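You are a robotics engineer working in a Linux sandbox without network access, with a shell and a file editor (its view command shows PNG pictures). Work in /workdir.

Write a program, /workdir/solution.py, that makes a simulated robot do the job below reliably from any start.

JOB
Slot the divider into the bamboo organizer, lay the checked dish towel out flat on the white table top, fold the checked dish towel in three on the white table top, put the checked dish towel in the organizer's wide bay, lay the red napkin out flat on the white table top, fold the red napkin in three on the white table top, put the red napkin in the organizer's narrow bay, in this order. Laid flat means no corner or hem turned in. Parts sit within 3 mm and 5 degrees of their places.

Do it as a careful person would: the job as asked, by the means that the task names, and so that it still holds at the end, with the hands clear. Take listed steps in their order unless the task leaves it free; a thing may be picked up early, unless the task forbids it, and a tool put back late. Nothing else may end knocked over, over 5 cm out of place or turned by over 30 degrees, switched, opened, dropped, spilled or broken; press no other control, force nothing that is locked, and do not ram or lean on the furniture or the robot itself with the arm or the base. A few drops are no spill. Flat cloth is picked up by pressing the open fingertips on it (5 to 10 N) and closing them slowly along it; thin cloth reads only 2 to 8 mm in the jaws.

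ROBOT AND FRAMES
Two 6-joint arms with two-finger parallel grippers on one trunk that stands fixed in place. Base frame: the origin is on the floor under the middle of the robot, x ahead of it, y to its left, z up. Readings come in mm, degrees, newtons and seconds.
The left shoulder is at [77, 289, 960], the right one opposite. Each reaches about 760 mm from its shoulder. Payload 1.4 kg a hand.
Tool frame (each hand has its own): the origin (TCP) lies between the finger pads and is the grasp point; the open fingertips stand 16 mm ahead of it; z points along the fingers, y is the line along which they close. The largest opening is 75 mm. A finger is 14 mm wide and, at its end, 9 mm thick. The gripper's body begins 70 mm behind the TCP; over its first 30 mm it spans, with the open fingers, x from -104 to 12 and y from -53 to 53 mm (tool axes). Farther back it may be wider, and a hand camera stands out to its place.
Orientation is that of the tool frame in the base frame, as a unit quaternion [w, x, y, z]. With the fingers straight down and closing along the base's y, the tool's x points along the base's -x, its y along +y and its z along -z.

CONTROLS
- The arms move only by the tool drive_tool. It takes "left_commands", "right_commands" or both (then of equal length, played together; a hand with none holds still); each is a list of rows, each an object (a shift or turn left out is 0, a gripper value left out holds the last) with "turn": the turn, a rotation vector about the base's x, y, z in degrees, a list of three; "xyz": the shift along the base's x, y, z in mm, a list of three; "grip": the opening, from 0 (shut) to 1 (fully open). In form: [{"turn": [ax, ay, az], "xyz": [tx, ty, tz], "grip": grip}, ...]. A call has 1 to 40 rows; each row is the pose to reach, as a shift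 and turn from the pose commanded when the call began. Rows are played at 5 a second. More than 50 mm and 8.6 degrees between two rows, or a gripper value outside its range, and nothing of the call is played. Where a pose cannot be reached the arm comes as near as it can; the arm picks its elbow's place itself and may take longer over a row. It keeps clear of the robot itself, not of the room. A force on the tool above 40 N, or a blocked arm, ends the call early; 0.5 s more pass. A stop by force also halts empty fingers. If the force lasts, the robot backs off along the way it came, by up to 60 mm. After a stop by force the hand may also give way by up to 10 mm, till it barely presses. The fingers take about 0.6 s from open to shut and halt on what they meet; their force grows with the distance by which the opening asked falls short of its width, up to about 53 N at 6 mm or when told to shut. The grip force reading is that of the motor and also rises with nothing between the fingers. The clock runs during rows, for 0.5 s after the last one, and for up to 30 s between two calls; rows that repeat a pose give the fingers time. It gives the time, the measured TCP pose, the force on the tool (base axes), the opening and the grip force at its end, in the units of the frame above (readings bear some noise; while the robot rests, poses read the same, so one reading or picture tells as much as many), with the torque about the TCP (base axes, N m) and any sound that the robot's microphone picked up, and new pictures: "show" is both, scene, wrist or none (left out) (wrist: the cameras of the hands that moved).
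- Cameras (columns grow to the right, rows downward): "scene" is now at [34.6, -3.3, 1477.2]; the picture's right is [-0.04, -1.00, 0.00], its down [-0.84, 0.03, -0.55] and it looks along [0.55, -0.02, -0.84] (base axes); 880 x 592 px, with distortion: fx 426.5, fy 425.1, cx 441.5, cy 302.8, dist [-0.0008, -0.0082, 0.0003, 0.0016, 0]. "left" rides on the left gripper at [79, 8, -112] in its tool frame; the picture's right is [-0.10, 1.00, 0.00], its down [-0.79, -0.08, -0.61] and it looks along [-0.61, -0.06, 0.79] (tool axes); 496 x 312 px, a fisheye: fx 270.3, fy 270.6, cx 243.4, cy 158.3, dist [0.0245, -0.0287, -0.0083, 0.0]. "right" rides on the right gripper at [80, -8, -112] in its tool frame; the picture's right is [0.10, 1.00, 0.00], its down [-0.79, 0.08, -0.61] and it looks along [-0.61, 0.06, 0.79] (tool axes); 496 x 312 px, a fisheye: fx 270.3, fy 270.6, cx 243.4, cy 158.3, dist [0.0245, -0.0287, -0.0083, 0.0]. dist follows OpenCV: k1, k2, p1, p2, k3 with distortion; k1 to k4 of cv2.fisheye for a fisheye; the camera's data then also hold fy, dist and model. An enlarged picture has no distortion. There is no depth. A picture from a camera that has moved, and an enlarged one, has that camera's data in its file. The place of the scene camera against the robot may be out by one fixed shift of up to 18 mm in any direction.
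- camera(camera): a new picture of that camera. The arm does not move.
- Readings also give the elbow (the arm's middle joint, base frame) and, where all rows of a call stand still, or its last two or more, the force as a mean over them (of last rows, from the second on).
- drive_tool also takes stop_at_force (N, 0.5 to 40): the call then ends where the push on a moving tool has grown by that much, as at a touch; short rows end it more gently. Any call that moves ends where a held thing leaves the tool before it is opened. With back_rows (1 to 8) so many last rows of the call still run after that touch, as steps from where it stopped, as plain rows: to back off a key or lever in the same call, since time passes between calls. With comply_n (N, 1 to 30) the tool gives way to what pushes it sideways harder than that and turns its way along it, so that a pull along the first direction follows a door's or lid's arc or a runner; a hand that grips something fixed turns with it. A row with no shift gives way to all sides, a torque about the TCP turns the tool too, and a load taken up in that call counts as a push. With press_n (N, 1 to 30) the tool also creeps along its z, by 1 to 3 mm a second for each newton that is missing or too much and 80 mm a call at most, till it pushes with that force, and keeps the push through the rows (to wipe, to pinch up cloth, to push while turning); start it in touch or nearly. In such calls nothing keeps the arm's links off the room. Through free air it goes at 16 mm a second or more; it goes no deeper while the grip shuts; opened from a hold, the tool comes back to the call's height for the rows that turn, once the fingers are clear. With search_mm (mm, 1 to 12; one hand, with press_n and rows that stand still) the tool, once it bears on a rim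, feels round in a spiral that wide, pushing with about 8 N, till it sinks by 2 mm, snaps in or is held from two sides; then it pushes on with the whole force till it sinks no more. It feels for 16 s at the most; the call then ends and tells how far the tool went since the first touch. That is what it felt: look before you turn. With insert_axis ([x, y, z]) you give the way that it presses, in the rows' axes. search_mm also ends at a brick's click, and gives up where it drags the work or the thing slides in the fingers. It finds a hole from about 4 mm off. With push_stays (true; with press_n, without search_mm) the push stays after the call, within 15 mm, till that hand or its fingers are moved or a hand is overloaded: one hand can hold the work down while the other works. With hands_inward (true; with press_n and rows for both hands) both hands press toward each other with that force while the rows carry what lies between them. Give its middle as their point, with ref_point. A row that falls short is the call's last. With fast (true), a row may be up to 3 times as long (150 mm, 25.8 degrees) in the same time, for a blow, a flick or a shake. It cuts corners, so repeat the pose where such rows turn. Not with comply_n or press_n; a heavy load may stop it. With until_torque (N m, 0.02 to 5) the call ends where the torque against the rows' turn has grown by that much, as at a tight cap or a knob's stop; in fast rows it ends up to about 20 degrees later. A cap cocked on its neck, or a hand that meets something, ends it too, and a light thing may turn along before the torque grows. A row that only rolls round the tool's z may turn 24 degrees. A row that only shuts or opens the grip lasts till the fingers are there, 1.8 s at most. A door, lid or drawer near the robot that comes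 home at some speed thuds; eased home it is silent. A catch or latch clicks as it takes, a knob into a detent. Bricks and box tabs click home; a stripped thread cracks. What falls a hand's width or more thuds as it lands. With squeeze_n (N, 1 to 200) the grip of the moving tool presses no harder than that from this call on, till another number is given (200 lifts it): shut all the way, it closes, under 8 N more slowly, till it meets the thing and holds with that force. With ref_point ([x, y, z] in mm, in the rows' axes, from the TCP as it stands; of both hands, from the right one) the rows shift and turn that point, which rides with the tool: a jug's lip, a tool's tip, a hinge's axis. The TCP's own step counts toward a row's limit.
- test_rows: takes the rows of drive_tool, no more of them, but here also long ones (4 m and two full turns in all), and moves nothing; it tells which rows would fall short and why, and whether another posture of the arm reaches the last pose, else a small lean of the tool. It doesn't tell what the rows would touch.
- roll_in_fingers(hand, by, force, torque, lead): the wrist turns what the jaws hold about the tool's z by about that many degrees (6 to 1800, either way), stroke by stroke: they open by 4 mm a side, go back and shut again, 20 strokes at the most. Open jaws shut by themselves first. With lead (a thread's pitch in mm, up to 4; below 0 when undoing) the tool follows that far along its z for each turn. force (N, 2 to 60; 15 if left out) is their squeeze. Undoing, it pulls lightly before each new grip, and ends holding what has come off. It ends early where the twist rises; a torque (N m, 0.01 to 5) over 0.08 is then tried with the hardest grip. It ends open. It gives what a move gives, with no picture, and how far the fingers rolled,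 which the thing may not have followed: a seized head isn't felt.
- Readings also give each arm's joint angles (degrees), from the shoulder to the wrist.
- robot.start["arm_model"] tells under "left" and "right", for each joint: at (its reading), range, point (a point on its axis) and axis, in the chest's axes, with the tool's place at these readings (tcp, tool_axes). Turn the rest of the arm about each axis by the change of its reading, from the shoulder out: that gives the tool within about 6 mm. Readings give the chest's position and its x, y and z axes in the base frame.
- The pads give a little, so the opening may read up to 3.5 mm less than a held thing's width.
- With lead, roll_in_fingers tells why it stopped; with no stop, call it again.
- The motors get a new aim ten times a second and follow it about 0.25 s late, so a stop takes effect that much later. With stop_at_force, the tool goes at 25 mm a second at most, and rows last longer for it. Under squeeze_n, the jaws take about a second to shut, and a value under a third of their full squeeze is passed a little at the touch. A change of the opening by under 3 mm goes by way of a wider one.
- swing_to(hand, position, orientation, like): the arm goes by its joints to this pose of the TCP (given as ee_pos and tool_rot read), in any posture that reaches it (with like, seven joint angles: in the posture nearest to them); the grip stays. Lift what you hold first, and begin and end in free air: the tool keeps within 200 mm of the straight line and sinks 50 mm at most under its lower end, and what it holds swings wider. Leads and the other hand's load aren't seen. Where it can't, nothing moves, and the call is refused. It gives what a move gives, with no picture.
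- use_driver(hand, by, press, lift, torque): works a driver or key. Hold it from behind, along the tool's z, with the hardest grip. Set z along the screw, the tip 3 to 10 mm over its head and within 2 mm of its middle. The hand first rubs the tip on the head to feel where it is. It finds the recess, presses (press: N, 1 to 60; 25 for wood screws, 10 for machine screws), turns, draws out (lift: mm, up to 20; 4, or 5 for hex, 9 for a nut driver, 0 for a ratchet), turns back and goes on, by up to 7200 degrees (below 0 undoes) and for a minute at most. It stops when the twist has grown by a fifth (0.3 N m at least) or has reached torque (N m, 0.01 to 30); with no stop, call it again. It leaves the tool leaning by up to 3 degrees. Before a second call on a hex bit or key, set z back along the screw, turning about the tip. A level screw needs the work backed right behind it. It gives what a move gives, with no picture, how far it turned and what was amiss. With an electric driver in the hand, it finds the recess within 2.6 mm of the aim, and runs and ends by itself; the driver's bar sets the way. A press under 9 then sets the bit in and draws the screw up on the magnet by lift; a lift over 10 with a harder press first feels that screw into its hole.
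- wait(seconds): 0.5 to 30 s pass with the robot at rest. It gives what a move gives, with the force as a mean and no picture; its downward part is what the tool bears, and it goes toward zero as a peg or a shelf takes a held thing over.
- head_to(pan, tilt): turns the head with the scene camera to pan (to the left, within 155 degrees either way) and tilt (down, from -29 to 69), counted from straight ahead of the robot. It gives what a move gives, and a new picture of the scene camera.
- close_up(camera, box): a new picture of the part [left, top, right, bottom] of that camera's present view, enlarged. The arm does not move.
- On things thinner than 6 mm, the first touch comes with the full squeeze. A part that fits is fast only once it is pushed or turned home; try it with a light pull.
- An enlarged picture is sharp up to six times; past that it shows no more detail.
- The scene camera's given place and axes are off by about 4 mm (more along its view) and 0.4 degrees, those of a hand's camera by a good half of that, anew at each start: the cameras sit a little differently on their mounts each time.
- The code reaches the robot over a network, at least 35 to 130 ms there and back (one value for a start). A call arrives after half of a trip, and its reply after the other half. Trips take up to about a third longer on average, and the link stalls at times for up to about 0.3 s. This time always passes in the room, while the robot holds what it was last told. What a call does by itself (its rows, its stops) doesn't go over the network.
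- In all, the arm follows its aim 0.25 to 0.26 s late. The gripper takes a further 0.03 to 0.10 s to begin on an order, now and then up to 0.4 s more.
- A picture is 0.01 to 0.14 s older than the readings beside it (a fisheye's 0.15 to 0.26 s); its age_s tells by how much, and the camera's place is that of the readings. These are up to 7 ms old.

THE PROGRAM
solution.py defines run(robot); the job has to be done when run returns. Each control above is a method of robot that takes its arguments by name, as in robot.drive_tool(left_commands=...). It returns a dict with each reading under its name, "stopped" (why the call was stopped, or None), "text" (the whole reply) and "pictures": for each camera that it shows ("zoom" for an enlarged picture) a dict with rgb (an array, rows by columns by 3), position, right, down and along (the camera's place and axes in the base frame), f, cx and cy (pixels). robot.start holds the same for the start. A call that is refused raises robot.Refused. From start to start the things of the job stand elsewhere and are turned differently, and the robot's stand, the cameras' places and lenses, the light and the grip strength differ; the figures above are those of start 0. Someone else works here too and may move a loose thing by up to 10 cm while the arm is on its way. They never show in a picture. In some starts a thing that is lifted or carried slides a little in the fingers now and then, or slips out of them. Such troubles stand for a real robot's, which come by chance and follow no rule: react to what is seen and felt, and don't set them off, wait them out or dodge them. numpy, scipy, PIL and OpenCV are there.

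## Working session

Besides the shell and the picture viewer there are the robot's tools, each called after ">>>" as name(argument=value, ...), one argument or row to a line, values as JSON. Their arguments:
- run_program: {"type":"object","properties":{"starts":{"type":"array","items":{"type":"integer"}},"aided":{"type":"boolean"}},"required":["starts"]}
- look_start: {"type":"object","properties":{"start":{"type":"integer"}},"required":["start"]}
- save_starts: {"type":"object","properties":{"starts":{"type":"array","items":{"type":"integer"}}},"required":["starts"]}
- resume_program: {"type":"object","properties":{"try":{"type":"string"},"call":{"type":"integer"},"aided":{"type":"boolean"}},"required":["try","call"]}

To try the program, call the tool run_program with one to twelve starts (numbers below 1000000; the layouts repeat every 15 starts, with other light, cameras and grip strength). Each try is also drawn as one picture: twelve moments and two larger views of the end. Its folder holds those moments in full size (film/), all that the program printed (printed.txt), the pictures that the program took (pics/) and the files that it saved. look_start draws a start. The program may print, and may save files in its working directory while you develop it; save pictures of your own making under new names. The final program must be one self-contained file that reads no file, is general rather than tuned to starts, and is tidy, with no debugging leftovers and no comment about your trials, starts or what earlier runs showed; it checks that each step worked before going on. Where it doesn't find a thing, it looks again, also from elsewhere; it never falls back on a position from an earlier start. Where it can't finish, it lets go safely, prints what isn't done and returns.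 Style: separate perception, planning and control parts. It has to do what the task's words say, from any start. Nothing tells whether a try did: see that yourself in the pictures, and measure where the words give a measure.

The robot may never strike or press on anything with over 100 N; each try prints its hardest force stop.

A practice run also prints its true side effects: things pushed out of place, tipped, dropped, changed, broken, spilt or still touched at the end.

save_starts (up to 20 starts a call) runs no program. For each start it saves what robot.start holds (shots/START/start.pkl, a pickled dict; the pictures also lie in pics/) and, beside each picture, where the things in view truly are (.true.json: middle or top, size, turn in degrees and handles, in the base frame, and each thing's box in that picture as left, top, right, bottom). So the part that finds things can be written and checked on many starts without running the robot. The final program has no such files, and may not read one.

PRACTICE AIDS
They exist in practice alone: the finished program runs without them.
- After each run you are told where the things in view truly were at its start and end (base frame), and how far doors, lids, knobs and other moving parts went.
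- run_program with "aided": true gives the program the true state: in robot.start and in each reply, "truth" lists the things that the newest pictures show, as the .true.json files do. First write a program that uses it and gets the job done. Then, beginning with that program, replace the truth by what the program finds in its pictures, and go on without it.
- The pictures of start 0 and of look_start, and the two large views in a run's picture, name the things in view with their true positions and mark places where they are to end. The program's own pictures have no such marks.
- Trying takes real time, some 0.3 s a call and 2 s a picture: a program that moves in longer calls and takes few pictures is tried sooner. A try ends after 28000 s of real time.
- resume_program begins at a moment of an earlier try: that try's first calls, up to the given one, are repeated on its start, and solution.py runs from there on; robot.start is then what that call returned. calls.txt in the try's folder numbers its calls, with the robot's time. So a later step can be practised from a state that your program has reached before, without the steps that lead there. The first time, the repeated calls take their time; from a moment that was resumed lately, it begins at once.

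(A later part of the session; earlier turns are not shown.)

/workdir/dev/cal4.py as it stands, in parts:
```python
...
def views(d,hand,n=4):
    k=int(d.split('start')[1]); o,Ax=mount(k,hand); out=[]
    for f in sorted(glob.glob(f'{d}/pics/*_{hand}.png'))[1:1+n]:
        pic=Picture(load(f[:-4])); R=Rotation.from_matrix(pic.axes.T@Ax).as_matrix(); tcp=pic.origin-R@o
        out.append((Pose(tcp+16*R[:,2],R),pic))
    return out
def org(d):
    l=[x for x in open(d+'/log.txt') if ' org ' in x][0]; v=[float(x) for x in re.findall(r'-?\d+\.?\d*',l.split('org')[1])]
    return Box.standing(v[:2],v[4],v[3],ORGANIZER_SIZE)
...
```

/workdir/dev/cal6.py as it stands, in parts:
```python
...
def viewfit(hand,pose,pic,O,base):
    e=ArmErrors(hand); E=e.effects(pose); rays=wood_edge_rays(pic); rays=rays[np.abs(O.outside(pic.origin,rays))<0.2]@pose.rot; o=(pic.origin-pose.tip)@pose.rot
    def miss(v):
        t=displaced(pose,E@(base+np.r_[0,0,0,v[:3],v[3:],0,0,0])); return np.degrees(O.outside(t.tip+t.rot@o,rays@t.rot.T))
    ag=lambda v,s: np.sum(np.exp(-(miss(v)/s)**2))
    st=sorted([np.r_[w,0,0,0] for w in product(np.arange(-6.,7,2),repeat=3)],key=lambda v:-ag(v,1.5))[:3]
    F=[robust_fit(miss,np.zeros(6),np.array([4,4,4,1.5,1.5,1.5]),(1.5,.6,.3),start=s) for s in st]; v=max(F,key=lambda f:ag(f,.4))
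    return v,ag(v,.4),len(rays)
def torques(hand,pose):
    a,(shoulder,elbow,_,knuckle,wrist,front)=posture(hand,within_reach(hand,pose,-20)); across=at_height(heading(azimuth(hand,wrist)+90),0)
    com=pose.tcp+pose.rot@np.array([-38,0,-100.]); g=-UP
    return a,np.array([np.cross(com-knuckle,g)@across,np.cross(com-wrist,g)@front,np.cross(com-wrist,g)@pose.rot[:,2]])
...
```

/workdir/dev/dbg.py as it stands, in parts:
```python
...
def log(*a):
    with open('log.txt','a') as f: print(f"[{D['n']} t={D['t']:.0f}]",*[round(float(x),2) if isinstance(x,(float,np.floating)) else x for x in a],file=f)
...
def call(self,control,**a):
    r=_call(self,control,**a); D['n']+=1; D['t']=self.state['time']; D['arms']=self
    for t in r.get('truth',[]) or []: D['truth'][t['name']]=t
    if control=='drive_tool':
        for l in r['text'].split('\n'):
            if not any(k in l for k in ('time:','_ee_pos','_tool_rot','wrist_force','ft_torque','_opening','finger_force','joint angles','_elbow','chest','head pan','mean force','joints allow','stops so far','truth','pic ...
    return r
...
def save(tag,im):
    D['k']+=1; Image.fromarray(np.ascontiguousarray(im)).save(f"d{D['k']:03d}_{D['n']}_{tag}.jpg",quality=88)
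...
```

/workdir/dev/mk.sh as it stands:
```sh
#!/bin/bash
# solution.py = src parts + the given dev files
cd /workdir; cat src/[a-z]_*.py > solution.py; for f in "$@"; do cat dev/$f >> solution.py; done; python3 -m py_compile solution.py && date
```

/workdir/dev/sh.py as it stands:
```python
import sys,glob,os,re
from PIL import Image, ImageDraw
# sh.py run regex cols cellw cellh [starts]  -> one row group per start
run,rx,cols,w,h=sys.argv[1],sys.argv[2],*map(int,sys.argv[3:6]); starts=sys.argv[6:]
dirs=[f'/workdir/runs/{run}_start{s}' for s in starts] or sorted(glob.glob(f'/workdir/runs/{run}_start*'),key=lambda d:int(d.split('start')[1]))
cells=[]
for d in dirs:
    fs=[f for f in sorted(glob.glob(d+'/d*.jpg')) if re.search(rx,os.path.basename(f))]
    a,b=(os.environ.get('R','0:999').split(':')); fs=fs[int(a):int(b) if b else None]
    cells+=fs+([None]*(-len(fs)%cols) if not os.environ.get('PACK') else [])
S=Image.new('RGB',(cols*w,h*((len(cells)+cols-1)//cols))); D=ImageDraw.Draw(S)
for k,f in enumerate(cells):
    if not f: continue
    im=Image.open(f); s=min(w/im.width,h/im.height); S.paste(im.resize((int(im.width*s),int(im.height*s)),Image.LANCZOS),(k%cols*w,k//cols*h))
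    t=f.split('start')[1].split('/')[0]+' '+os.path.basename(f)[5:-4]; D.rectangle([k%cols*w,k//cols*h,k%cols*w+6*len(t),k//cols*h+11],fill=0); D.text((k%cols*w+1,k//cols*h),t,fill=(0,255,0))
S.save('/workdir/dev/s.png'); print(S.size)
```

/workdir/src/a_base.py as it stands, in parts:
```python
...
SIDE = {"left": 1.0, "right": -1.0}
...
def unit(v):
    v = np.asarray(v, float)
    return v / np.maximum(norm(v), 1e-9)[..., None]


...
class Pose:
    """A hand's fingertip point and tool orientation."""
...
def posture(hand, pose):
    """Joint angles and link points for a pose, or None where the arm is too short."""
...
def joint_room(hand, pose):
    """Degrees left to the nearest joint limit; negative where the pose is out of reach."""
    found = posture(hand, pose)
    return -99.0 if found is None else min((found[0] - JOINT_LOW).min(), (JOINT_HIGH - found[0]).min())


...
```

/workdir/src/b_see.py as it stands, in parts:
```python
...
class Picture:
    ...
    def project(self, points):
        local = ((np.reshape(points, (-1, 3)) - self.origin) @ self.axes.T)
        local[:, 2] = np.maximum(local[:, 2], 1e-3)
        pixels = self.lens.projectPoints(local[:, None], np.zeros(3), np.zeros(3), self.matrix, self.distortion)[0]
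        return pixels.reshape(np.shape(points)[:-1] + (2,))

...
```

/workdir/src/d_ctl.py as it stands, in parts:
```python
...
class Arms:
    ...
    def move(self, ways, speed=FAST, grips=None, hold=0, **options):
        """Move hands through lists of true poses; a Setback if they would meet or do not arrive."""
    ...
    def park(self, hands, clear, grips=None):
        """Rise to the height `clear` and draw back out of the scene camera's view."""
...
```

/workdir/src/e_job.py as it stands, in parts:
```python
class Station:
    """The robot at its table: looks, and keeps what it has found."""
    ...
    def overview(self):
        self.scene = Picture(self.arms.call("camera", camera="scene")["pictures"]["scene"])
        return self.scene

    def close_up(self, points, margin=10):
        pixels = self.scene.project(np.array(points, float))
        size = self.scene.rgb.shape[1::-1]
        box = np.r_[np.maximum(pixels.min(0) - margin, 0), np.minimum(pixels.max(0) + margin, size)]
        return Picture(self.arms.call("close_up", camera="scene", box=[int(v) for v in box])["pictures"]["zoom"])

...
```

```bash
cd /workdir; cat > dev/an1.py <<'EOF'
import glob,re,collections,numpy as np
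R=[]
for f in sorted(glob.glob('runs/015_start*/log.txt')):
    L=open(f).read().split('\n'); last={}; cur=[]
    for l in L:
        m=re.search(r'pinch (left|right) \[\s*(-?\d+)\.\s+(-?\d+)\.\] (-?\d+)',l)
        if m: last[m.group(1)]=[int(x) for x in m.groups()[1:]]; cur.append(m.group(1))
        if 'look' in l: cur=[]; k=0; rs=[]
        if 'RES' in l:
            d=eval(l.split('RES')[1].replace('np.float64','')); d['hand']=cur[k]; d['at']=last[cur[k]]; d['f']=f; k+=1; R.append(d); rs.append(d)
        if 'HELD' in l:
            H=eval(l.split('HELD')[1])
            for d in rs: d['held']=H[d['hand']][1]>0.45
print(len(R))
R=[r for r in R if r['flaw']<3.5 and r['z']<4 and r['like']>0.8]; print(len(R))
def tab(keys,R=R):
    T=collections.defaultdict(list)
    for r in R: T[tuple(r[k] for k in keys)].append(r)
    for k in sorted(T): print(dict(zip(keys,k)),sum(r['ok'] for r in T[k]),sum(r['ok'] and r['held'] for r in T[k]),'/',len(T[k]),'lever',np.median([r['lever'] for r in T[k]]),'open',np.median([r['open'] for r in T[k]]))
    print()
tab(['skew']);tab(['skew','roll']);tab(['skew','ins']);tab(['skew','an']);tab(['skew','w']);tab(['hand'])
for r in R:
    if not(r['ok'] and r['held']): print(r)
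EOF
python3 dev/an1.py; cat runs/015_start2/log.txt | cut -c1-150 | head -30; grep -B3 -h 'stopped' runs/015_start{1,3,4,12}/log.txt | grep -E 'stopped|look' | cut -c1-260 | head -24
```

```text
157
107
{'skew': 0} 14 14 / 24 lever -21.0 open 1.85
{'skew': 45} 34 33 / 43 lever -18.0 open 1.8
{'skew': 90} 24 24 / 40 lever -12.0 open 1.65

{'skew': 0, 'roll': -4} 3 3 / 11 lever -23.0 open 0.0
{'skew': 0, 'roll': -2} 6 6 / 7 lever -23.0 open 2.1
{'skew': 0, 'roll': 0} 5 5 / 6 lever 15.0 open 2.05
{'skew': 45, 'roll': -4} 10 10 / 16 lever -23.0 open 1.5
{'skew': 45, 'roll': -2} 13 13 / 15 lever -13.0 open 2.4
{'skew': 45, 'roll': 0} 11 10 / 12 lever 15.5 open 2.0
{'skew': 90, 'roll': 0} 24 24 / 40 lever -12.0 open 1.65

{'skew': 0, 'ins': 12} 5 5 / 6 lever -11.0 open 1.9
{'skew': 0, 'ins': 17} 4 4 / 7 lever -19.0 open 2.1
{'skew': 0, 'ins': 24} 5 5 / 11 lever -23.0 open 0.2
{'skew': 45, 'ins': 12} 13 13 / 15 lever -21.0 open 1.8
{'skew': 45, 'ins': 17} 10 10 / 11 lever -19.0 open 1.9
{'skew': 45, 'ins': 24} 11 10 / 17 lever -17.0 open 1.2
{'skew': 90, 'ins': 12} 7 7 / 11 lever -9.0 open 1.9
{'skew': 90, 'ins': 17} 9 9 / 15 lever -14.0 open 1.6
{'skew': 90, 'ins': 24} 8 8 / 14 lever -11.5 open 1.6

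{'skew': 0, 'an': 0} 7 7 / 12 lever -22.5 open 2.0
{'skew': 0, 'an': 1} 7 7 / 12 lever -11.0 open 1.8
{'skew': 45, 'an': 0} 11 11 / 16 lever 0.0 open 1.95
{'skew': 45, 'an': 1} 23 22 / 27 lever -21.0 open 1.7
{'skew': 90, 'an': 0} 24 24 / 40 lever -12.0 open 1.65

{'skew': 0, 'w': 32} 7 7 / 10 lever -17.0 open 1.9
{'skew': 0, 'w': 44} 7 7 / 14 lever -24.5 open 1.05
{'skew': 45, 'w': 32} 14 13 / 23 lever -13.0 open 1.0
{'skew': 45, 'w': 44} 20 20 / 20 lever -19.0 open 2.0
{'skew': 90, 'w': 32} 10 10 / 19 lever -9.0 open 1.1
{'skew': 90, 'w': 44} 14 14 / 21 lever -14.0 open 2.1

{'hand': 'left'} 35 34 / 59 lever -16.0 open 1.5
{'hand': 'right'} 37 37 / 48 lever -14.0 open 2.0

{'skew': 45, 'ins': 17, 'roll': -4, 'an': 1, 'w': 32, 'flaw': 1.3, 'ok': False, 'open': 0.0, 'lever': -19, 'z': 2.4, 'like': 0.97, 'hand': 'left', 'at': [351, 240, -5], 'f': 'runs/015_start1/log.txt', 'held': False}
{'skew': 0, 'ins': 17, 'roll': -4, 'an': 0, 'w': 32, 'flaw': 2.1, 'ok': False, 'open': 0.0, 'lever': -23, 'z': 1.0, 'like': 0.98, 'hand': 'right', 'at': [314, -110, -44], 'f': 'runs/015_start1/log.txt', 'held': False}
{'skew': 0, 'ins': 24, 'roll': -4, 'an': 1, 'w': 44, 'flaw': 2.0, 'ok': False, 'open': 0.0, 'lever': -33, 'z': 1.5, 'like': 0.91, 'hand': 'right', 'at': [343, -77, 127], 'f': 'runs/015_start11/log.txt', 'held': False}
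{'skew': 45, 'ins': 24, 'roll': -4, 'an': 0, 'w': 32, 'flaw': 1.9, 'ok': False, 'open': 0.2, 'lever': -23, 'z': 1.2, 'like': 0.97, 'hand': 'left', 'at': [334, 234, 4], 'f': 'runs/015_start11/log.txt', 'held': False}
{'skew': 90, 'ins': 17, 'roll': 0, 'an': 0, 'w': 44, 'flaw': 2.5, 'ok': False, 'open': 0.2, 'lever': 19, 'z': -0.6, 'like': 0.93, 'hand': 'left', 'at': [321, 239, -34], 'f': 'runs/015_start11/log.txt', 'held': False}
{'skew': 0, 'ins': 12, 'roll': 0, 'an': 1, 'w': 44, 'flaw': 3.2, 'ok': False, 'open': 0.0, 'lever': 17, 'z': -0.1, 'like': 0.98, 'hand': 'right', 'at': [306, -119, -48], 'f': 'runs/015_start11/log.txt', 'held': False}
{'skew': 45, 'ins': 24, 'roll': 0, 'an': 0, 'w': 32, 'flaw': 1.5, 'ok': False, 'open': 0.0, 'lever': -7, 'z': -2.3, 'like': 0.97, 'hand': 'right', 'at': [331, -120, -1], 'f': 'runs/015_start11/log.txt', 'held': False}
{'skew': 45, 'ins': 12, 'roll': -4, 'an': 1, 'w': 32, 'flaw': 1.0, 'ok': False, 'open': 0.3, 'lever': -23, 'z': 1.0, 'like': 0.95, 'hand': 'left', 'at': [335, 242, -4], 'f': 'runs/015_start12/log.txt', 'held': False}
{'skew': 0, 'ins': 17, 'roll': -2, 'an': 0, 'w': 32, 'flaw': 1.2, 'ok': False, 'open': 0.0, 'lever': -15, 'z': 1.1, 'like': 0.98, 'hand': 'left', 'at': [336, 238, 41], 'f': 'runs/015_start12/log.txt', 'held': False}
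{'skew': 90, 'ins': 24, 'roll': 0, 'an': 0, 'w': 44, 'flaw': 2.1, 'ok': False, 'open': 0.1, 'lever': -13, 'z': 0.0, 'like': 0.98, 'hand': 'left', 'at': [343, 231, -48], 'f': 'runs/015_start12/log.txt', 'held': False}
{'skew': 0, 'ins': 24, 'roll': -4, 'an': 0, 'w': 44, 'flaw': 1.6, 'ok': False, 'open': 0.2, 'lever': -22, 'z': 1.2, 'like': 0.98, 'hand': 'left', 'at': [334, 247, 45], 'f': 'runs/015_start12/log.txt', 'held': False}
{'skew': 90, 'ins': 17, 'roll': 0, 'an': 0, 'w': 32, 'flaw': 2.0, 'ok': False, 'open': 0.0, 'lever': -16, 'z': -0.5, 'like': 0.92, 'hand': 'left', 'at': [336, 244, -46], 'f': 'runs/015_start12/log.txt', 'held': False}
{'skew': 0, 'ins': 24, 'roll': -4, 'an': 1, 'w': 44, 'flaw': 2.1, 'ok': False, 'open': 0.0, 'lever': 31, 'z': 2.2, 'like': 0.96, 'hand': 'right', 'at': [334, -98, -37], 'f': 'runs/015_start12/log.txt', 'held': False}
{'skew': 90, 'ins': 17, 'roll': 0, 'an': 0, 'w': 44, 'flaw': 2.6, 'ok': False, 'open': 0.1, 'lever': -16, 'z': -0.4, 'like': 0.86, 'hand': 'left', 'at': [328, 251, -29], 'f': 'runs/015_start12/log.txt', 'held': False}
{'skew': 90, 'ins': 24, 'roll': 0, 'an': 0, 'w': 44, 'flaw': 0.7, 'ok': False, 'open': 0.0, 'lever': -13, 'z': 1.5, 'like': 0.95, 'hand': 'left', 'at': [362, 254, -53], 'f': 'runs/015_start13/log.txt', 'held': False}
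{'skew': 90, 'ins': 12, 'roll': 0, 'an': 0, 'w': 44, 'flaw': 1.6, 'ok': False, 'open': 0.0, 'lever': -24, 'z': -2.2, 'like': 0.97, 'hand': 'right', 'at': [324, -106, 45], 'f': 'runs/015_start13/log.txt', 'held': False}
{'skew': 0, 'ins': 24, 'roll': -4, 'an': 1, 'w': 44, 'flaw': 1.3, 'ok': False, 'open': 0.1, 'lever': -23, 'z': 2.2, 'like': 0.98, 'hand': 'right', 'at': [338, -83, -45], 'f': 'runs/015_start13/log.txt', 'held': False}
{'skew': 0, 'ins': 24, 'roll': -4, 'an': 0, 'w': 44, 'flaw': 2.9, 'ok': False, 'open': 0.0, 'lever': -26, 'z': 1.9, 'like': 0.96, 'hand': 'left', 'at': [350, 274, 39], 'f': 'runs/015_start13/log.txt', 'held': False}
{'skew': 0, 'ins': 17, 'roll': -4, 'an': 1, 'w': 32, 'flaw': 1.8, 'ok': False, 'open': 0.0, 'lever': -19, 'z': 0.8, 'like': 0.99, 'hand': 'right', 'at': [342, -60, -48], 'f': 'runs/015_start13/log.txt', 'held': False}
{'skew': 90, 'ins': 12, 'roll': 0, 'an': 0, 'w': 32, 'flaw': 1.0, 'ok': False, 'open': 0.1, 'lever': -8, 'z': 2.0, 'like': 0.88, 'hand': 'left', 'at': [324, 257, -45], 'f': 'runs/015_start3/log.txt', 'held': False}
{'skew': 45, 'ins': 24, 'roll': -2, 'an': 0, 'w': 32, 'flaw': 1.2, 'ok': False, 'open': 0.1, 'lever': -13, 'z': 0.6, 'like': 0.98, 'hand': 'left', 'at': [326, 257, -87], 'f': 'runs/015_start3/log.txt', 'held': False}
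{'skew': 90, 'ins': 24, 'roll': 0, 'an': 0, 'w': 32, 'flaw': 2.7, 'ok': False, 'open': 0.0, 'lever': -20, 'z': 0.9, 'like': 0.93, 'hand': 'left', 'at': [339, 254, -36], 'f': 'runs/015_start3/log.txt', 'held': False}
{'skew': 90, 'ins': 17, 'roll': 0, 'an': 0, 'w': 32, 'flaw': 1.8, 'ok': False, 'open': 0.0, 'lever': -11, 'z': -7.9, 'like': 0.97, 'hand': 'right', 'at': [341, -89, 51], 'f': 'runs/015_start3/log.txt', 'held': False}
{'skew': 45, 'ins': 24, 'roll': -4, 'an': 1, 'w': 32, 'flaw': 2.7, 'ok': False, 'open': 0.0, 'lever': -25, 'z': 0.8, 'like': 0.99, 'hand': 'right', 'at': [408, -104, 3], 'f': 'runs/015_start4/log.txt', 'held': False}
{'skew': 0, 'ins': 24, 'roll': -4, 'an': 0, 'w': 44, 'flaw': 2.1, 'ok': False, 'open': 0.0, 'lever': -32, 'z': -0.2, 'like': 0.99, 'hand': 'right', 'at': [407, -85, -43], 'f': 'runs/015_start4/log.txt', 'held': False}
{'skew': 45, 'ins': 24, 'roll': -4, 'an': 0, 'w': 32, 'flaw': 1.3, 'ok': False, 'open': 0.4, 'lever': -20, 'z': 1.3, 'like': 0.91, 'hand': 'left', 'at': [333, 233, 7], 'f': 'runs/015_start4/log.txt', 'held': False}
{'skew': 90, 'ins': 24, 'roll': 0, 'an': 0, 'w': 32, 'flaw': 0.9, 'ok': False, 'open': 0.0, 'lever': -16, 'z': 0.8, 'like': 0.96, 'hand': 'left', 'at': [340, 241, -52], 'f': 'runs/015_start5/log.txt', 'held': False}
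{'skew': 45, 'ins': 12, 'roll': -4, 'an': 0, 'w': 32, 'flaw': 0.2, 'ok': False, 'open': 0.0, 'lever': -28, 'z': -0.0, 'like': 0.93, 'hand': 'left', 'at': [317, 239, 0], 'f': 'runs/015_start5/log.txt', 'held': False}
{'skew': 90, 'ins': 24, 'roll': 0, 'an': 0, 'w': 32, 'flaw': 2.8, 'ok': False, 'open': 0.1, 'lever': -16, 'z': 0.2, 'like': 0.95, 'hand': 'left', 'at': [327, 212, -42], 'f': 'runs/015_start5/log.txt', 'held': False}
{'skew': 45, 'ins': 24, 'roll': 0, 'an': 1, 'w': 32, 'flaw': 1.7, 'ok': True, 'open': 1.2, 'lever': 17, 'z': 2.0, 'like': 0.94, 'hand': 'left', 'at': [519, 253, -92], 'f': 'runs/015_start5/log.txt', 'held': False}
{'skew': 90, 'ins': 17, 'roll': 0, 'an': 0, 'w': 44, 'flaw': 1.0, 'ok': False, 'open': 0.0, 'lever': -21, 'z': 1.0, 'like': 0.97, 'hand': 'left', 'at': [397, 268, -57], 'f': 'runs/015_start7/log.txt', 'held': False}
{'skew': 90, 'ins': 12, 'roll': 0, 'an': 0, 'w': 32, 'flaw': 0.6, 'ok': False, 'open': 0.2, 'lever': -9, 'z': 0.7, 'like': 0.96, 'hand': 'left', 'at': [367, 250, -47], 'f': 'runs/015_start7/log.txt', 'held': False}
{'skew': 90, 'ins': 24, 'roll': 0, 'an': 0, 'w': 44, 'flaw': 0.9, 'ok': False, 'open': 0.0, 'lever': -21, 'z': 0.6, 'like': 0.96, 'hand': 'left', 'at': [334, 223, -47], 'f': 'runs/015_start7/log.txt', 'held': False}
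{'skew': 90, 'ins': 12, 'roll': 0, 'an': 0, 'w': 32, 'flaw': 1.2, 'ok': False, 'open': 0.0, 'lever': -3, 'z': 1.7, 'like': 0.85, 'hand': 'left', 'at': [329, 255, -48], 'f': 'runs/015_start8/log.txt', 'held': False}
{'skew': 45, 'ins': 24, 'roll': -2, 'an': 1, 'w': 32, 'flaw': 1.0, 'ok': False, 'open': 0.0, 'lever': -26, 'z': 1.1, 'like': 0.98, 'hand': 'left', 'at': [327, 246, -1], 'f': 'runs/015_start8/log.txt', 'held': False}
{'skew': 90, 'ins': 17, 'roll': 0, 'an': 0, 'w': 32, 'flaw': 1.0, 'ok': False, 'open': 0.2, 'lever': -7, 'z': -0.2, 'like': 0.93, 'hand': 'left', 'at': [332, 247, -49], 'f': 'runs/015_start8/log.txt', 'held': False}
[4 t=4] org [ 493.5 -327.7  763.5] -0.14 740.97
[5 t=9] 0 [361.3, 16.7, 926.0] [42.5, 23.6, 0.0, 88.0, 49.6, 83.9, -16.3]
[6 t=9] 0 [361.3, 16.7, 926.0] [42.5, 23.6, 0.0, 88.0, 49.6, 83.9, -16.3]
[8 t=10] 0 [361.3, 16.7, 926.0] [42.5, 23.6, 0.0, 88.0, 49.6, 83.9, -16.3]
[10 t=14] 1 [493.9, -2.7, 885.6] [33.6, 62.0, 0.0, 31.4, 73.4, 74.4, -49.7]
[11 t=14] 1 [493.9, -2.7, 885.6] [33.6, 62.0, 0.0, 31.4, 73.4, 74.4, -49.7]
[13 t=16] 1 [494.0, -3.2, 886.8] [33.6, 62.1, 0.0, 31.1, 73.6, 74.4, -49.6]
[15 t=19] 2 [484.0, -101.7, 884.6] [41.2, 63.7, 0.0, 31.3, 56.9, 75.4, -26.2]
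[16 t=19] 2 [484.0, -101.7, 884.6] [41.2, 63.7, 0.0, 31.3, 56.9, 75.4, -26.2]
[18 t=21] 2 [484.0, -101.7, 884.7] [41.2, 63.7, 0.0, 31.3, 56.9, 75.4, -26.2]
[20 t=24] 3 [398.9, -117.8, 943.2] [50.3, 39.1, 0.0, 64.4, 42.1, 86.9, -3.6]
[21 t=24] 3 [398.9, -117.8, 943.2] [50.3, 39.1, 0.0, 64.4, 42.1, 86.9, -3.6]
[23 t=26] 3 [398.4, -117.1, 941.4] [50.3, 39.0, 0.0, 64.7, 42.1, 86.9, -3.6]
[25 t=29] 1 [493.2, -0.9, 889.4] [33.5, 60.6, 0.0, 33.3, 72.5, 74.7, -49.2]
[26 t=29] 1 [493.2, -0.9, 889.4] [33.5, 60.6, 0.0, 33.3, 72.5, 74.7, -49.2]
[28 t=31] 1 [494.5, -1.4, 890.8] [33.5, 60.6, 0.0, 33.0, 72.5, 74.7, -49.2]
[30 t=34] 3 [394.9, -121.7, 940.3] [50.8, 39.3, 0.0, 64.7, 41.7, 86.7, -3.7]
[31 t=34] 3 [394.9, -121.7, 940.3] [50.8, 39.3, 0.0, 64.7, 41.7, 86.7, -3.7]
[33 t=36] 3 [394.9, -121.6, 940.3] [50.8, 39.3, 0.0, 64.7, 41.7, 86.7, -3.7]
[35 t=40] 0 [362.5, 14.7, 925.9] [42.8, 23.2, 0.0, 88.8, 48.1, 84.7, -15.7]
[36 t=40] 0 [362.5, 14.7, 925.9] [42.8, 23.2, 0.0, 88.8, 48.1, 84.7, -15.7]
[38 t=41] 0 [362.6, 14.6, 926.0] [42.8, 23.2, 0.0, 88.8, 48.1, 84.7, -15.7]
[39 t=43] end real 66.59
[215 t=344] look che cover 0.93 c [424.3  18.2] sides [380.7 271.4] yaw -81.95 | true [[265, 190, 737], [315, -141, 741], [537, -143, 756], [526, 228, 750]] 762.0
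[218 t=350]    ! stopped in row 4 (right hand): the force on the tool passed its limit at 55 N (the readings are from after the stop); the commanded pose is now the measured one
[218 t=350] SB stopped in row 4 (right hand): the force on the tool passed its limit at 55 N (the readings are from after the stop); the commanded pose is now the measured one
[36 t=51] look che cover 0.29 c [472.5  52.8] sides [246.3 169.6] yaw -78.64 | true [[371, 108, 741], [403, -46, 741], [545, -16, 748], [517, 165, 743]] 799.0
[42 t=61]    ! stopped in row 2 (left hand): the held thing left the tool; the commanded pose is now the measured one
[76 t=110] look che cover 1.03 c [451.2  91.4] sides [386.2 273.2] yaw -85.51 | true [[307, 263, 741], [331, -121, 741], [575, -96, 751], [565, 265, 752]] 763.0
[80 t=117]    ! stopped in row 3 (right hand): the force on the tool passed its limit at 53 N (the readings are from after the stop); the commanded pose is now the measured one
[80 t=117] SB stopped in row 3 (right hand): the force on the tool passed its limit at 53 N (the readings are from after the stop); the commanded pose is now the measured one
[116 t=163] look che cover 1.03 c [455.3  92.1] sides [387. 272.] yaw -86.81 | true [[319, 259, 741], [333, -119, 745], [576, -98, 751], [571, 264, 752]] 763.0
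[120 t=169]    ! stopped in row 4 (right hand): the force on the tool passed its limit at 46 N (the readings are from after the stop); the commanded pose is now the measured one
[120 t=169] SB stopped in row 4 (right hand): the force on the tool passed its limit at 46 N (the readings are from after the stop); the commanded pose is now the measured one
[139 t=194] look che cover 1.04 c [454.   93.3] sides [387. 272.] yaw -86.66 | true [[316, 260, 741], [332, -118, 745], [575, -97, 751], [571, 265, 752]] 763.0
[143 t=200]    ! stopped in row 3 (right hand): the force on the tool passed its limit at 56 N (the readings are from after the stop); the commanded pose is now the measured one
[143 t=200] SB stopped in row 3 (right hand): the force on the tool passed its limit at 56 N (the readings are from after the stop); the commanded pose is now the measured one
[202 t=291] look che cover 0.96 c [430.5 114.8] sides [383.8 271.3] yaw -84.65 | true [[287, 272, 741], [342, -93, 741], [550, -72, 751], [538, 288, 751]] 769.0
[205 t=298]    ! stopped in row 4 (right hand): the force on the tool passed its limit at 52 N (the readings are from after the stop); the commanded pose is now the measured one
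[205 t=298] SB stopped in row 4 (right hand): the force on the tool passed its limit at 52 N (the readings are from after the stop); the commanded pose is now the measured one
[211 t=306] look che cover 0.97 c [430.4 114.9] sides [383.3 271.6] yaw -84.81 | true [[287, 272, 741], [341, -92, 741], [550, -72, 751], [538, 288, 751]] 768.0
[214 t=313]    ! stopped in row 4 (right hand): the force on the tool passed its limit at 52 N (the readings are from after the stop); the commanded pose is now the measured one
[214 t=313] SB stopped in row 4 (right hand): the force on the tool passed its limit at 52 N (the readings are from after the stop); the commanded pose is now the measured one
[132 t=193] look che cover 0.69 c [436.8  81.6] sides [384.4 197.3] yaw -83.79 | true [[326, 248, 753], [355, -119, 741], [531, -97, 749], [495, 278, 750]] 767.0
[139 t=206]    ! stopped in row 3 (left hand): the held thing left the tool; the commanded pose is now the measured one
[158 t=232] look che cover 0.71 c [421.6  65.7] sides [386.2 197.7] yaw -87.32 | true [[315, 240, 745], [329, -124, 751], [503, -121, 749], [503, 257, 747]] 763.0
[162 t=239]    ! stopped in row 4 (right hand): the force on the tool passed its limit at 60 N (the readings are from after the stop); the commanded pose is now the measured one
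```

```bash
cd /workdir; cat > dev/cal7.py <<'EOF'
exec(open('dev/cal6.py').read().split('for k in')[0])
d='runs/015_start2'; O=org(d); base=np.zeros(12); base[6:9]=O.centre-[485,-322,762.5]
for pose,pic in views(d,'left',14):
    v,a,n=viewfit('left',pose,pic,O,base); J,T=torques('left',pose); print('err',v[:3],'sh',v[3:],int(a),n,'J',J.round(),'T',T.round())
EOF
python3 dev/cal7.py
```

```text
err [2.7 2.7 7. ] sh [ 0.4 -0.7 -0.6] 94 145 J [42. 24. 88. 50. 96. 16.] T [40.  5.  0.]
err [2.7 2.7 7. ] sh [ 0.4 -0.7 -0.6] 93 145 J [42. 24. 88. 50. 96. 16.] T [40.  5.  0.]
err [7.5 3.8 7.4] sh [-0.4 -0.2 -1. ] 82 131 J [ 34.  62.  31.  74. 105.  50.] T [27. 13. -0.]
err [3.  2.8 7. ] sh [-0.2 -1.4 -1.3] 106 141 J [ 34.  63.  30.  74. 105.  50.] T [28. 13. -0.]
err [3.2 2.5 7.2] sh [ 0.3 -3.9 -3.8] 164 231 J [ 41.  64.  31.  57. 105.  26.] T [60. 13. -0.]
err [3.2 2.4 7.2] sh [ 0.3 -3.9 -3.8] 166 231 J [ 41.  64.  31.  57. 105.  26.] T [60. 13. -0.]
err [-1.1  2.1  7.5] sh [-0.3 -1.   0.5] 137 185 J [50. 39. 64. 42. 93.  4.] T [74.  3.  0.]
err [2.9 2.1 7.4] sh [ 2.7 -4.2 -3.3] 158 237 J [50. 39. 65. 42. 93.  4.] T [73.  3.  0.]
err [5.6 3.4 7.1] sh [-0.3 -0.7 -1.1] 87 133 J [ 33.  61.  33.  73. 105.  49.] T [28. 13. -0.]
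err [2.9 2.9 6.9] sh [-0.2 -1.5 -1.4] 104 140 J [ 33.  61.  33.  73. 105.  49.] T [29. 13. -0.]
err [2.8 2.1 7.4] sh [ 2.8 -4.3 -3.4] 157 233 J [51. 39. 65. 42. 93.  4.] T [74.  3.  0.]
err [2.9 2.1 7.4] sh [ 2.8 -4.3 -3.4] 157 233 J [51. 39. 65. 42. 93.  4.] T [74.  3.  0.]
err [2.6 2.6 7.2] sh [ 0.5 -0.9 -0.7] 94 148 J [43. 23. 89. 48. 95. 16.] T [42.  4. -0.]
err [2.6 2.5 7.2] sh [ 0.5 -0.9 -0.7] 96 149 J [43. 23. 89. 48. 95. 16.] T [42.  4. -0.]
```

```bash
cd /workdir; cat > dev/an2.py <<'EOF'
import re,numpy as np
for k in (1,3,4,5,7,11,12,13):
    rng=np.random.default_rng(k); L=open(f'runs/015_start{k}/log.txt').read().split('look che')[2:]
    for n,blk in enumerate(L):
        near=blk.count('too near edge'); P={}
        got=re.findall(r'pinch (left|right) \[\s*(-?\d+)\.\s+(-?\d+)\.\] (-?\d+)',blk)
        hands=['left','right'] if near==0 else ([g[0] for g in got] or ['right']) if near==1 else []
        for h in hands:
            skew=rng.choice([0,45,90]); ins=rng.choice([12,17,24]); roll=rng.choice([0,-2,-4]) if skew<90 else 0; an=rng.choice([0,1]) if skew<90 else 0; w=rng.choice([32,44]); sg=1 if skew==90 else rng.choice([-1,1]); P[h]=tuple(map(int,(skew*sg,ins,roll,an,w)))
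        tr=re.search(r'true (\[\[.*\]\])',blk).group(1); c=eval(tr)[1]
        if 'right' in P and c[1]<-108: print(k,n,P['right'],c,[g[1:] for g in got if g[0]=='right'],'STOP' if 'passed its limit' in blk else '')
EOF
python3 dev/an2.py | awk 'NR<=70'
```

```text
1 0 (90, 24, 0, 0, 32) [332, -125, 741] [('347', '-116', '47')] 
1 1 (45, 17, -2, 0, 32) [322, -134, 749] [('336', '-128', '91')] 
1 2 (90, 12, 0, 0, 32) [562, -123, 747] [('318', '-111', '46')] 
1 3 (0, 17, -4, 0, 32) [301, -115, 745] [('314', '-110', '-44')] 
1 5 (0, 12, -4, 0, 32) [313, -124, 759] [('325', '-125', '-27')] 
1 6 (-45, 12, -4, 1, 44) [308, -125, 750] [('316', '-128', '9')] 
1 7 (90, 12, 0, 0, 44) [316, -130, 755] [('327', '-129', '69')] 
1 8 (90, 12, 0, 0, 44) [332, -131, 743] [('521', '-117', '110')] 
1 9 (0, 12, -4, 0, 44) [315, -132, 753] [('328', '-134', '-1')] 
1 10 (0, 17, -2, 0, 44) [318, -129, 741] [('329', '-121', '-40')] 
1 11 (45, 24, -4, 0, 32) [314, -129, 741] [('331', '-117', '88')] 
1 12 (-45, 24, -2, 0, 32) [315, -141, 741] [] STOP
3 0 (0, 12, -4, 1, 44) [336, -128, 741] [('343', '-109', '-40')] 
3 1 (0, 24, -4, 0, 32) [331, -121, 741] [] STOP
3 2 (45, 12, -4, 1, 44) [331, -121, 741] [('338', '-101', '96')] 
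3 3 (0, 24, 0, 0, 44) [334, -117, 746] [('355', '-85', '-40')] 
3 4 (-45, 12, -2, 0, 44) [333, -119, 745] [] STOP
3 5 (0, 17, -2, 1, 44) [333, -119, 745] [('347', '-92', '-38')] 
3 6 (90, 12, 0, 0, 44) [332, -118, 745] [] STOP
3 7 (0, 24, 0, 1, 44) [332, -118, 745] [('350', '-87', '-39')] 
3 8 (90, 17, 0, 0, 32) [328, -114, 743] [('341', '-89', '51')] 
3 9 (-45, 12, 0, 1, 44) [322, -113, 741] [('331', '-93', '2')] 
4 0 (-45, 24, -4, 1, 32) [388, -121, 741] [('408', '-104', '3')] 
4 3 (90, 17, 0, 0, 44) [371, -127, 744] [('389', '-116', '41')] 
4 4 (45, 12, -2, 1, 32) [356, -122, 744] [('371', '-114', '93')] 
4 5 (45, 17, -2, 0, 44) [355, -119, 741] [('370', '-105', '93')] 
4 6 (0, 17, -2, 1, 44) [326, -127, 744] [('344', '-114', '-47')] 
4 7 (0, 17, -2, 1, 32) [329, -124, 751] [] STOP
4 8 (-45, 12, -2, 0, 32) [329, -124, 751] [] STOP
4 9 (0, 24, -4, 0, 44) [329, -124, 751] [] STOP
4 10 (90, 12, 0, 0, 44) [329, -124, 751] [] STOP
4 11 (0, 17, 0, 1, 32) [329, -124, 751] [] STOP
4 12 (0, 17, -2, 0, 32) [329, -124, 751] [] STOP
5 0 (90, 17, 0, 0, 44) [578, -126, 749] [('316', '-114', '45')] 
5 1 (-45, 17, 0, 0, 32) [327, -122, 759] [('331', '-112', '12')] 
5 2 (0, 17, 0, 1, 32) [322, -129, 755] [('330', '-121', '-31')] 
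5 3 (45, 17, -2, 1, 44) [327, -135, 756] [('331', '-126', '114')] 
5 4 (90, 12, 0, 0, 32) [316, -133, 742] [('313', '-124', '65')] 
5 5 (-45, 24, -4, 1, 32) [542, -142, 749] [('313', '-107', '18')] 
5 6 (0, 12, -2, 0, 32) [543, -139, 749] [('313', '-121', '-33')] 
7 1 (0, 12, -4, 1, 32) [567, -117, 752] [('358', '-101', '-30')] 
7 2 (0, 17, -4, 0, 32) [559, -130, 752] [('353', '-109', '-36')] 
7 3 (45, 17, -2, 1, 44) [322, -121, 754] [('344', '-113', '92')] 
7 4 (90, 17, 0, 0, 32) [323, -129, 744] [('342', '-121', '64')] 
7 5 (90, 17, 0, 0, 32) [313, -122, 750] [('338', '-112', '68')] 
7 6 (90, 12, 0, 0, 44) [311, -125, 749] [('331', '-122', '64')] 
7 7 (-45, 12, 0, 0, 32) [310, -125, 753] [('530', '-118', '85')] 
7 8 (45, 24, -2, 1, 44) [308, -138, 748] [('336', '-126', '104')] 
7 9 (-45, 17, -2, 0, 32) [309, -141, 755] [('334', '-129', '7')] 
7 10 (0, 24, 0, 0, 32) [316, -119, 741] [('537', '-126', '40')] 
7 11 (90, 24, 0, 0, 32) [308, -129, 764] [('524', '-126', '-42')] 
7 12 (90, 17, 0, 0, 32) [308, -129, 764] [('339', '-118', '40')] 
11 0 (90, 12, 0, 0, 32) [577, -119, 757] [('328', '-77', '37')] 
11 1 (0, 24, -4, 1, 44) [572, -118, 758] [('343', '-77', '127')] 
11 2 (0, 24, 0, 0, 44) [576, -117, 758] [('346', '-72', '128')] 
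11 3 (90, 24, 0, 0, 44) [551, -131, 757] [('317', '-96', '38')] 
11 4 (45, 24, -2, 1, 32) [306, -121, 751] [('322', '-106', '92')] 
11 5 (90, 24, 0, 0, 32) [306, -129, 748] [('322', '-116', '46')] 
11 6 (0, 12, 0, 1, 44) [304, -124, 744] [('306', '-119', '-48')] 
11 7 (-45, 12, 0, 1, 44) [305, -115, 741] [('308', '-108', '-3')] 
11 8 (0, 17, -4, 1, 32) [318, -126, 741] [('544', '-103', '49')] 
11 9 (0, 12, 0, 0, 32) [313, -134, 741] [('314', '-125', '-45')] 
11 10 (45, 17, -4, 1, 44) [313, -134, 741] [('318', '-122', '90')] 
11 11 (-45, 24, 0, 0, 32) [314, -133, 743] [('331', '-120', '-1')] 
11 12 (90, 12, 0, 0, 32) [312, -135, 741] [('314', '-129', '47')] 
12 0 (0, 12, -2, 0, 32) [332, -134, 741] [('347', '-126', '-40')] 
12 1 (0, 12, -4, 0, 44) [326, -127, 741] [] STOP
12 2 (0, 17, -2, 0, 32) [326, -127, 741] [('344', '-116', '-41')] 
12 3 (0, 24, -4, 1, 44) [326, -128, 741] [] STOP
12 4 (0, 12, -4, 1, 32) [326, -128, 741] [('341', '-120', '-41')] 
```

```bash
cd /workdir; grep -n -E 'stopped|pinch right|approach' runs/015_start12/log.txt | cut -c1-200 | head -16; ls runs/015_start12/pics | tr '\n' ' ' | cut -c1-900; ls runs/015_start12/film; python3 - <<'EOF'
from PIL import Image
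import glob
fs=sorted(glob.glob('/workdir/runs/015_start12/pics/*right.png'))[6:14]
print(fs)
S=Image.new('RGB',(496*4,312*2))
for i,f in enumerate(fs): S.paste(Image.open(f),(i%4*496,i//4*312))
S.save('/workdir/dev/s.png')
EOF
```

```text
10:[35 t=51] approach 95 0
12:[42 t=63] pinch right [422. -37.] 35 27 roll 0 shift [3. 9.] like 0.97 z -0.17 lever -18 F 10.4 err [ 0.5 -0.1] open 1.9 1.9
15:[58 t=90] approach 95 0
16:[65 t=100]    ! stopped in row 3 (left hand): the held thing left the tool; the commanded pose is now the measured one
19:[65 t=100] pinch right [ 347. -126.] -40 0 roll -2 shift [3. 3.] like 0.99 z 14.74 lever -34 F 9.1 err [-1.9 -2.8] open 0.1 0.1
24:[73 t=108] approach 95 0
25:[77 t=114]    ! stopped in row 3 (right hand): the force on the tool passed its limit at 57 N (the readings are from after the stop); the commanded pose is now the measured one
26:[77 t=114] SB stopped in row 3 (right hand): the force on the tool passed its limit at 57 N (the readings are from after the stop); the commanded pose is now the measured one
29:[83 t=122] approach 95 0
31:[90 t=134] pinch right [ 344. -116.] -41 0 roll -2 shift [2. 3.] like 0.98 z 12.05 lever -33 F 10.9 err [-0.9 -0.9] open 0.0 0.0
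36:[98 t=141] approach 95 0
37:[102 t=149]    ! stopped in row 4 (right hand): the force on the tool passed its limit at 56 N (the readings are from after the stop); the commanded pose is now the measured one
38:[102 t=149] SB stopped in row 4 (right hand): the force on the tool passed its limit at 56 N (the readings are from after the stop); the commanded pose is now the measured one
41:[108 t=158] approach 95 0
42:[115 t=169]    ! stopped in row 3 (left hand): the held thing left the tool; the commanded pose is now the measured one
45:[115 t=169] pinch right [ 341. -120.] -41 0 roll -4 shift [1. 4.] like 0.98 z 10.86 lever -34 F 8.5 err [-2.3 -2.4] open 0.0 0.0
000_left.json 000_left.png 000_right.json 000_right.png 000_scene.json 000_scene.png 002_scene.json 002_scene.png 003_scene.json 003_scene.png 004_zoom.json 004_zoom.png 005_scene.json 005_scene.png 007_left.json 007_left.png 010_left.json 010_left.png 012_left.json 012_left.png 014_left.json 014_left.png 023_scene.json 023_scene.png 025_right.json 025_right.png 027_right.json 027_right.png 030_right.json 030_right.png 032_right.json 032_right.png 040_scene.json 040_scene.png 041_zoom.json 041_zoom.png 043_left.json 043_left.png 044_right.json 044_right.png 061_scene.json 061_scene.png 069_scene.json 069_scene.png 070_zoom.json 070_zoom.png 072_left.json 072_left.png 073_right.json 073_right.png 079_left.json 079_left.png 080_right.json 080_right.png 087_scene.json 087_scene.png 088_zoom.json 088_zoom.png 090_left.json 090_left.png 091_right.json 091_right.png 099_scene.json 099_scene.pn
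00_0s.png
01_25s.png
02_51s.png
03_77s.png
04_96s.png
05_122s.png
06_149s.png
07_186s.png
08_223s.png
09_293s.png
10_328s.png
11_350s.png
['/workdir/runs/015_start12/pics/073_right.png', '/workdir/runs/015_start12/pics/080_right.png', '/workdir/runs/015_start12/pics/091_right.png', '/workdir/runs/015_start12/pics/103_right.png', '/workdir/runs/015_start12/pics/110_right.png', '/workdir/runs/015_start12/pics/120_right.png', '/workdir/runs/015_start12/pics/132_right.png', '/workdir/runs/015_start12/pics/147_right.png']
```

View /workdir/dev/s.png

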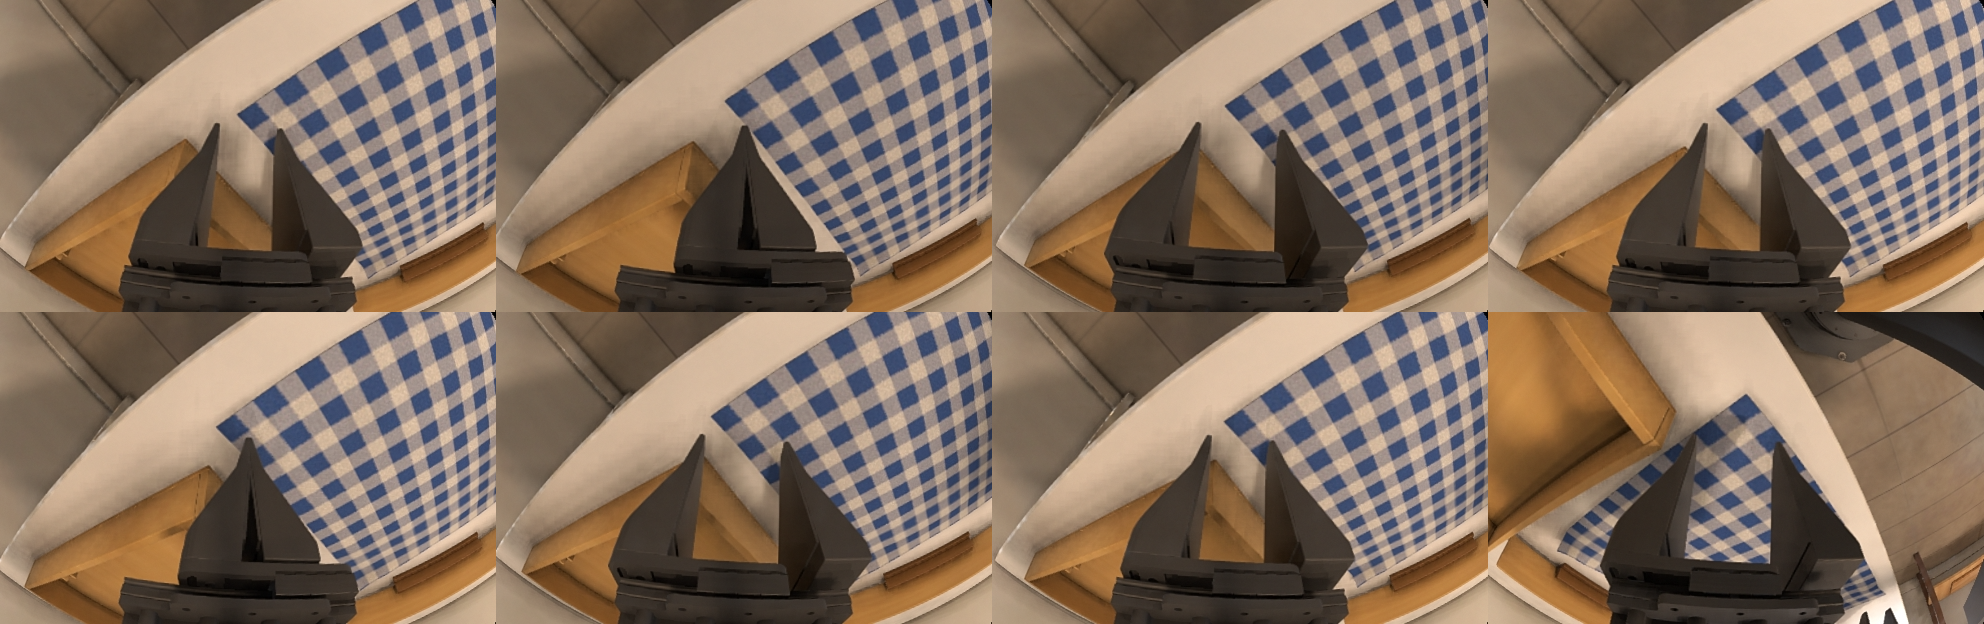

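```bash
cd /workdir; cat > dev/x5.py <<'EOF'
@guarded
def run(robot):
    S=Station(robot); A=S.arms
    A.park(SIDE,0,grips={h:0 for h in SIDE}); A.call('head_to',pan=0,tilt=56); cam=S.overview().origin
    tip=np.array([400,30,900.]); ray=unit(tip+[0,-60,0]-cam); z=unit(np.array([0,1.,0])-ray*ray[1])
    for tag,R in (('x',np.c_[ray,np.cross(z,ray),z]),('y',np.c_[np.cross(ray,z),ray,z]),('y2',np.c_[np.cross(-ray,z),-ray,z])):
        p=Pose(tip,R); log(tag,joint_room('right',p),posture('right',p)[0])
        if joint_room('right',p)<2: continue
        A.move({'right':[p]},grips={'right':44},hold=4); S.overview(); p=A.pose('right')
        pic=S.close_up([p.tip+p.rot@[a,b,c] for a in (-110,100) for b in (-70,70) for c in (20,-190)])
        u,v=np.meshgrid(np.arange(-130,110,.25),np.arange(20,-190,-.25),indexing='xy'); loc=np.dstack([u*(tag!='x'),u*(tag=='x'),v])
        px=pic.project(p.tip+loc@p.rot.T).astype(np.float32); im=(255*(cv2.remap(pic.rgb,px[...,0],px[...,1],cv2.INTER_LINEAR)/255)**0.6).astype(np.uint8)
        for a in range(-120,110,20): cv2.line(im,((a+130)*4,0),((a+130)*4,840),(0,255,0) if a else (255,0,0),1)
        for c in range(0,-190,-20): cv2.line(im,(0,(20-c)*4),(960,(20-c)*4),(0,255,0) if c else (255,0,0),1)
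        save(tag,im)
EOF
dev/mk.sh dbg.py x5.py
```

```text
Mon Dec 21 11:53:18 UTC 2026
```

>>> run_program(
  starts=[1],
)

```text
start 1: the program ran to its end; ended at 18 s after 9 calls; force stops 0; side effects: none; picture: runs/016_start1/film.png
truly, at the start (base frame, mm): bamboo divider middle [677.0, 41.0, 772.0], turned -92.0 degrees; checked dish towel middle [470.0, 49.0, 759.0]; white table top top [635.0, -22.0, 740.0], turned 90.0 degrees; organizer's wide bay top [485.0, -261.0, 744.0], turned 0.0 degrees; red napkin middle [466.0, 353.0, 762.0]; organizer's narrow bay top [485.0, -407.0, 744.0], turned 0.0 degrees; bamboo organizer middle [485.0, -322.0, 762.0], turned 0.0 degrees
truly, at the end (base frame, mm): bamboo divider middle [677.0, 41.0, 772.0], turned -92.0 degrees; checked dish towel middle [470.0, 49.0, 759.0]; white table top top [635.0, -22.0, 740.0], turned 90.0 degrees; organizer's wide bay top [485.0, -261.0, 744.0], turned 0.0 degrees; red napkin middle [466.0, 353.0, 762.0]; organizer's narrow bay top [485.0, -407.0, 744.0], turned 0.0 degrees; slotted rest middle [677.0, 41.0, 751.0], turned -92.0 degrees; bamboo organizer middle [485.0, -322.0, 762.0], turned 0.0 degrees
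```

```bash
cd /workdir; cat runs/016_start1/log.txt; python3 dev/sh.py 016 '_[xy]' 2 960 840
```

```text
[3 t=3] x 13.61 [ 25.6  33.9 135.2 -74.4  27.  -36.4]
[6 t=10] y -8.28 [  26.4   47.7  136.1  -89.2   27.8 -126.3]
[6 t=10] y2 20.32 [ 21.6  42.6 120.5 -67.7  23.1  52.8]
[9 t=18] end real 30.85
(1920, 840)
```

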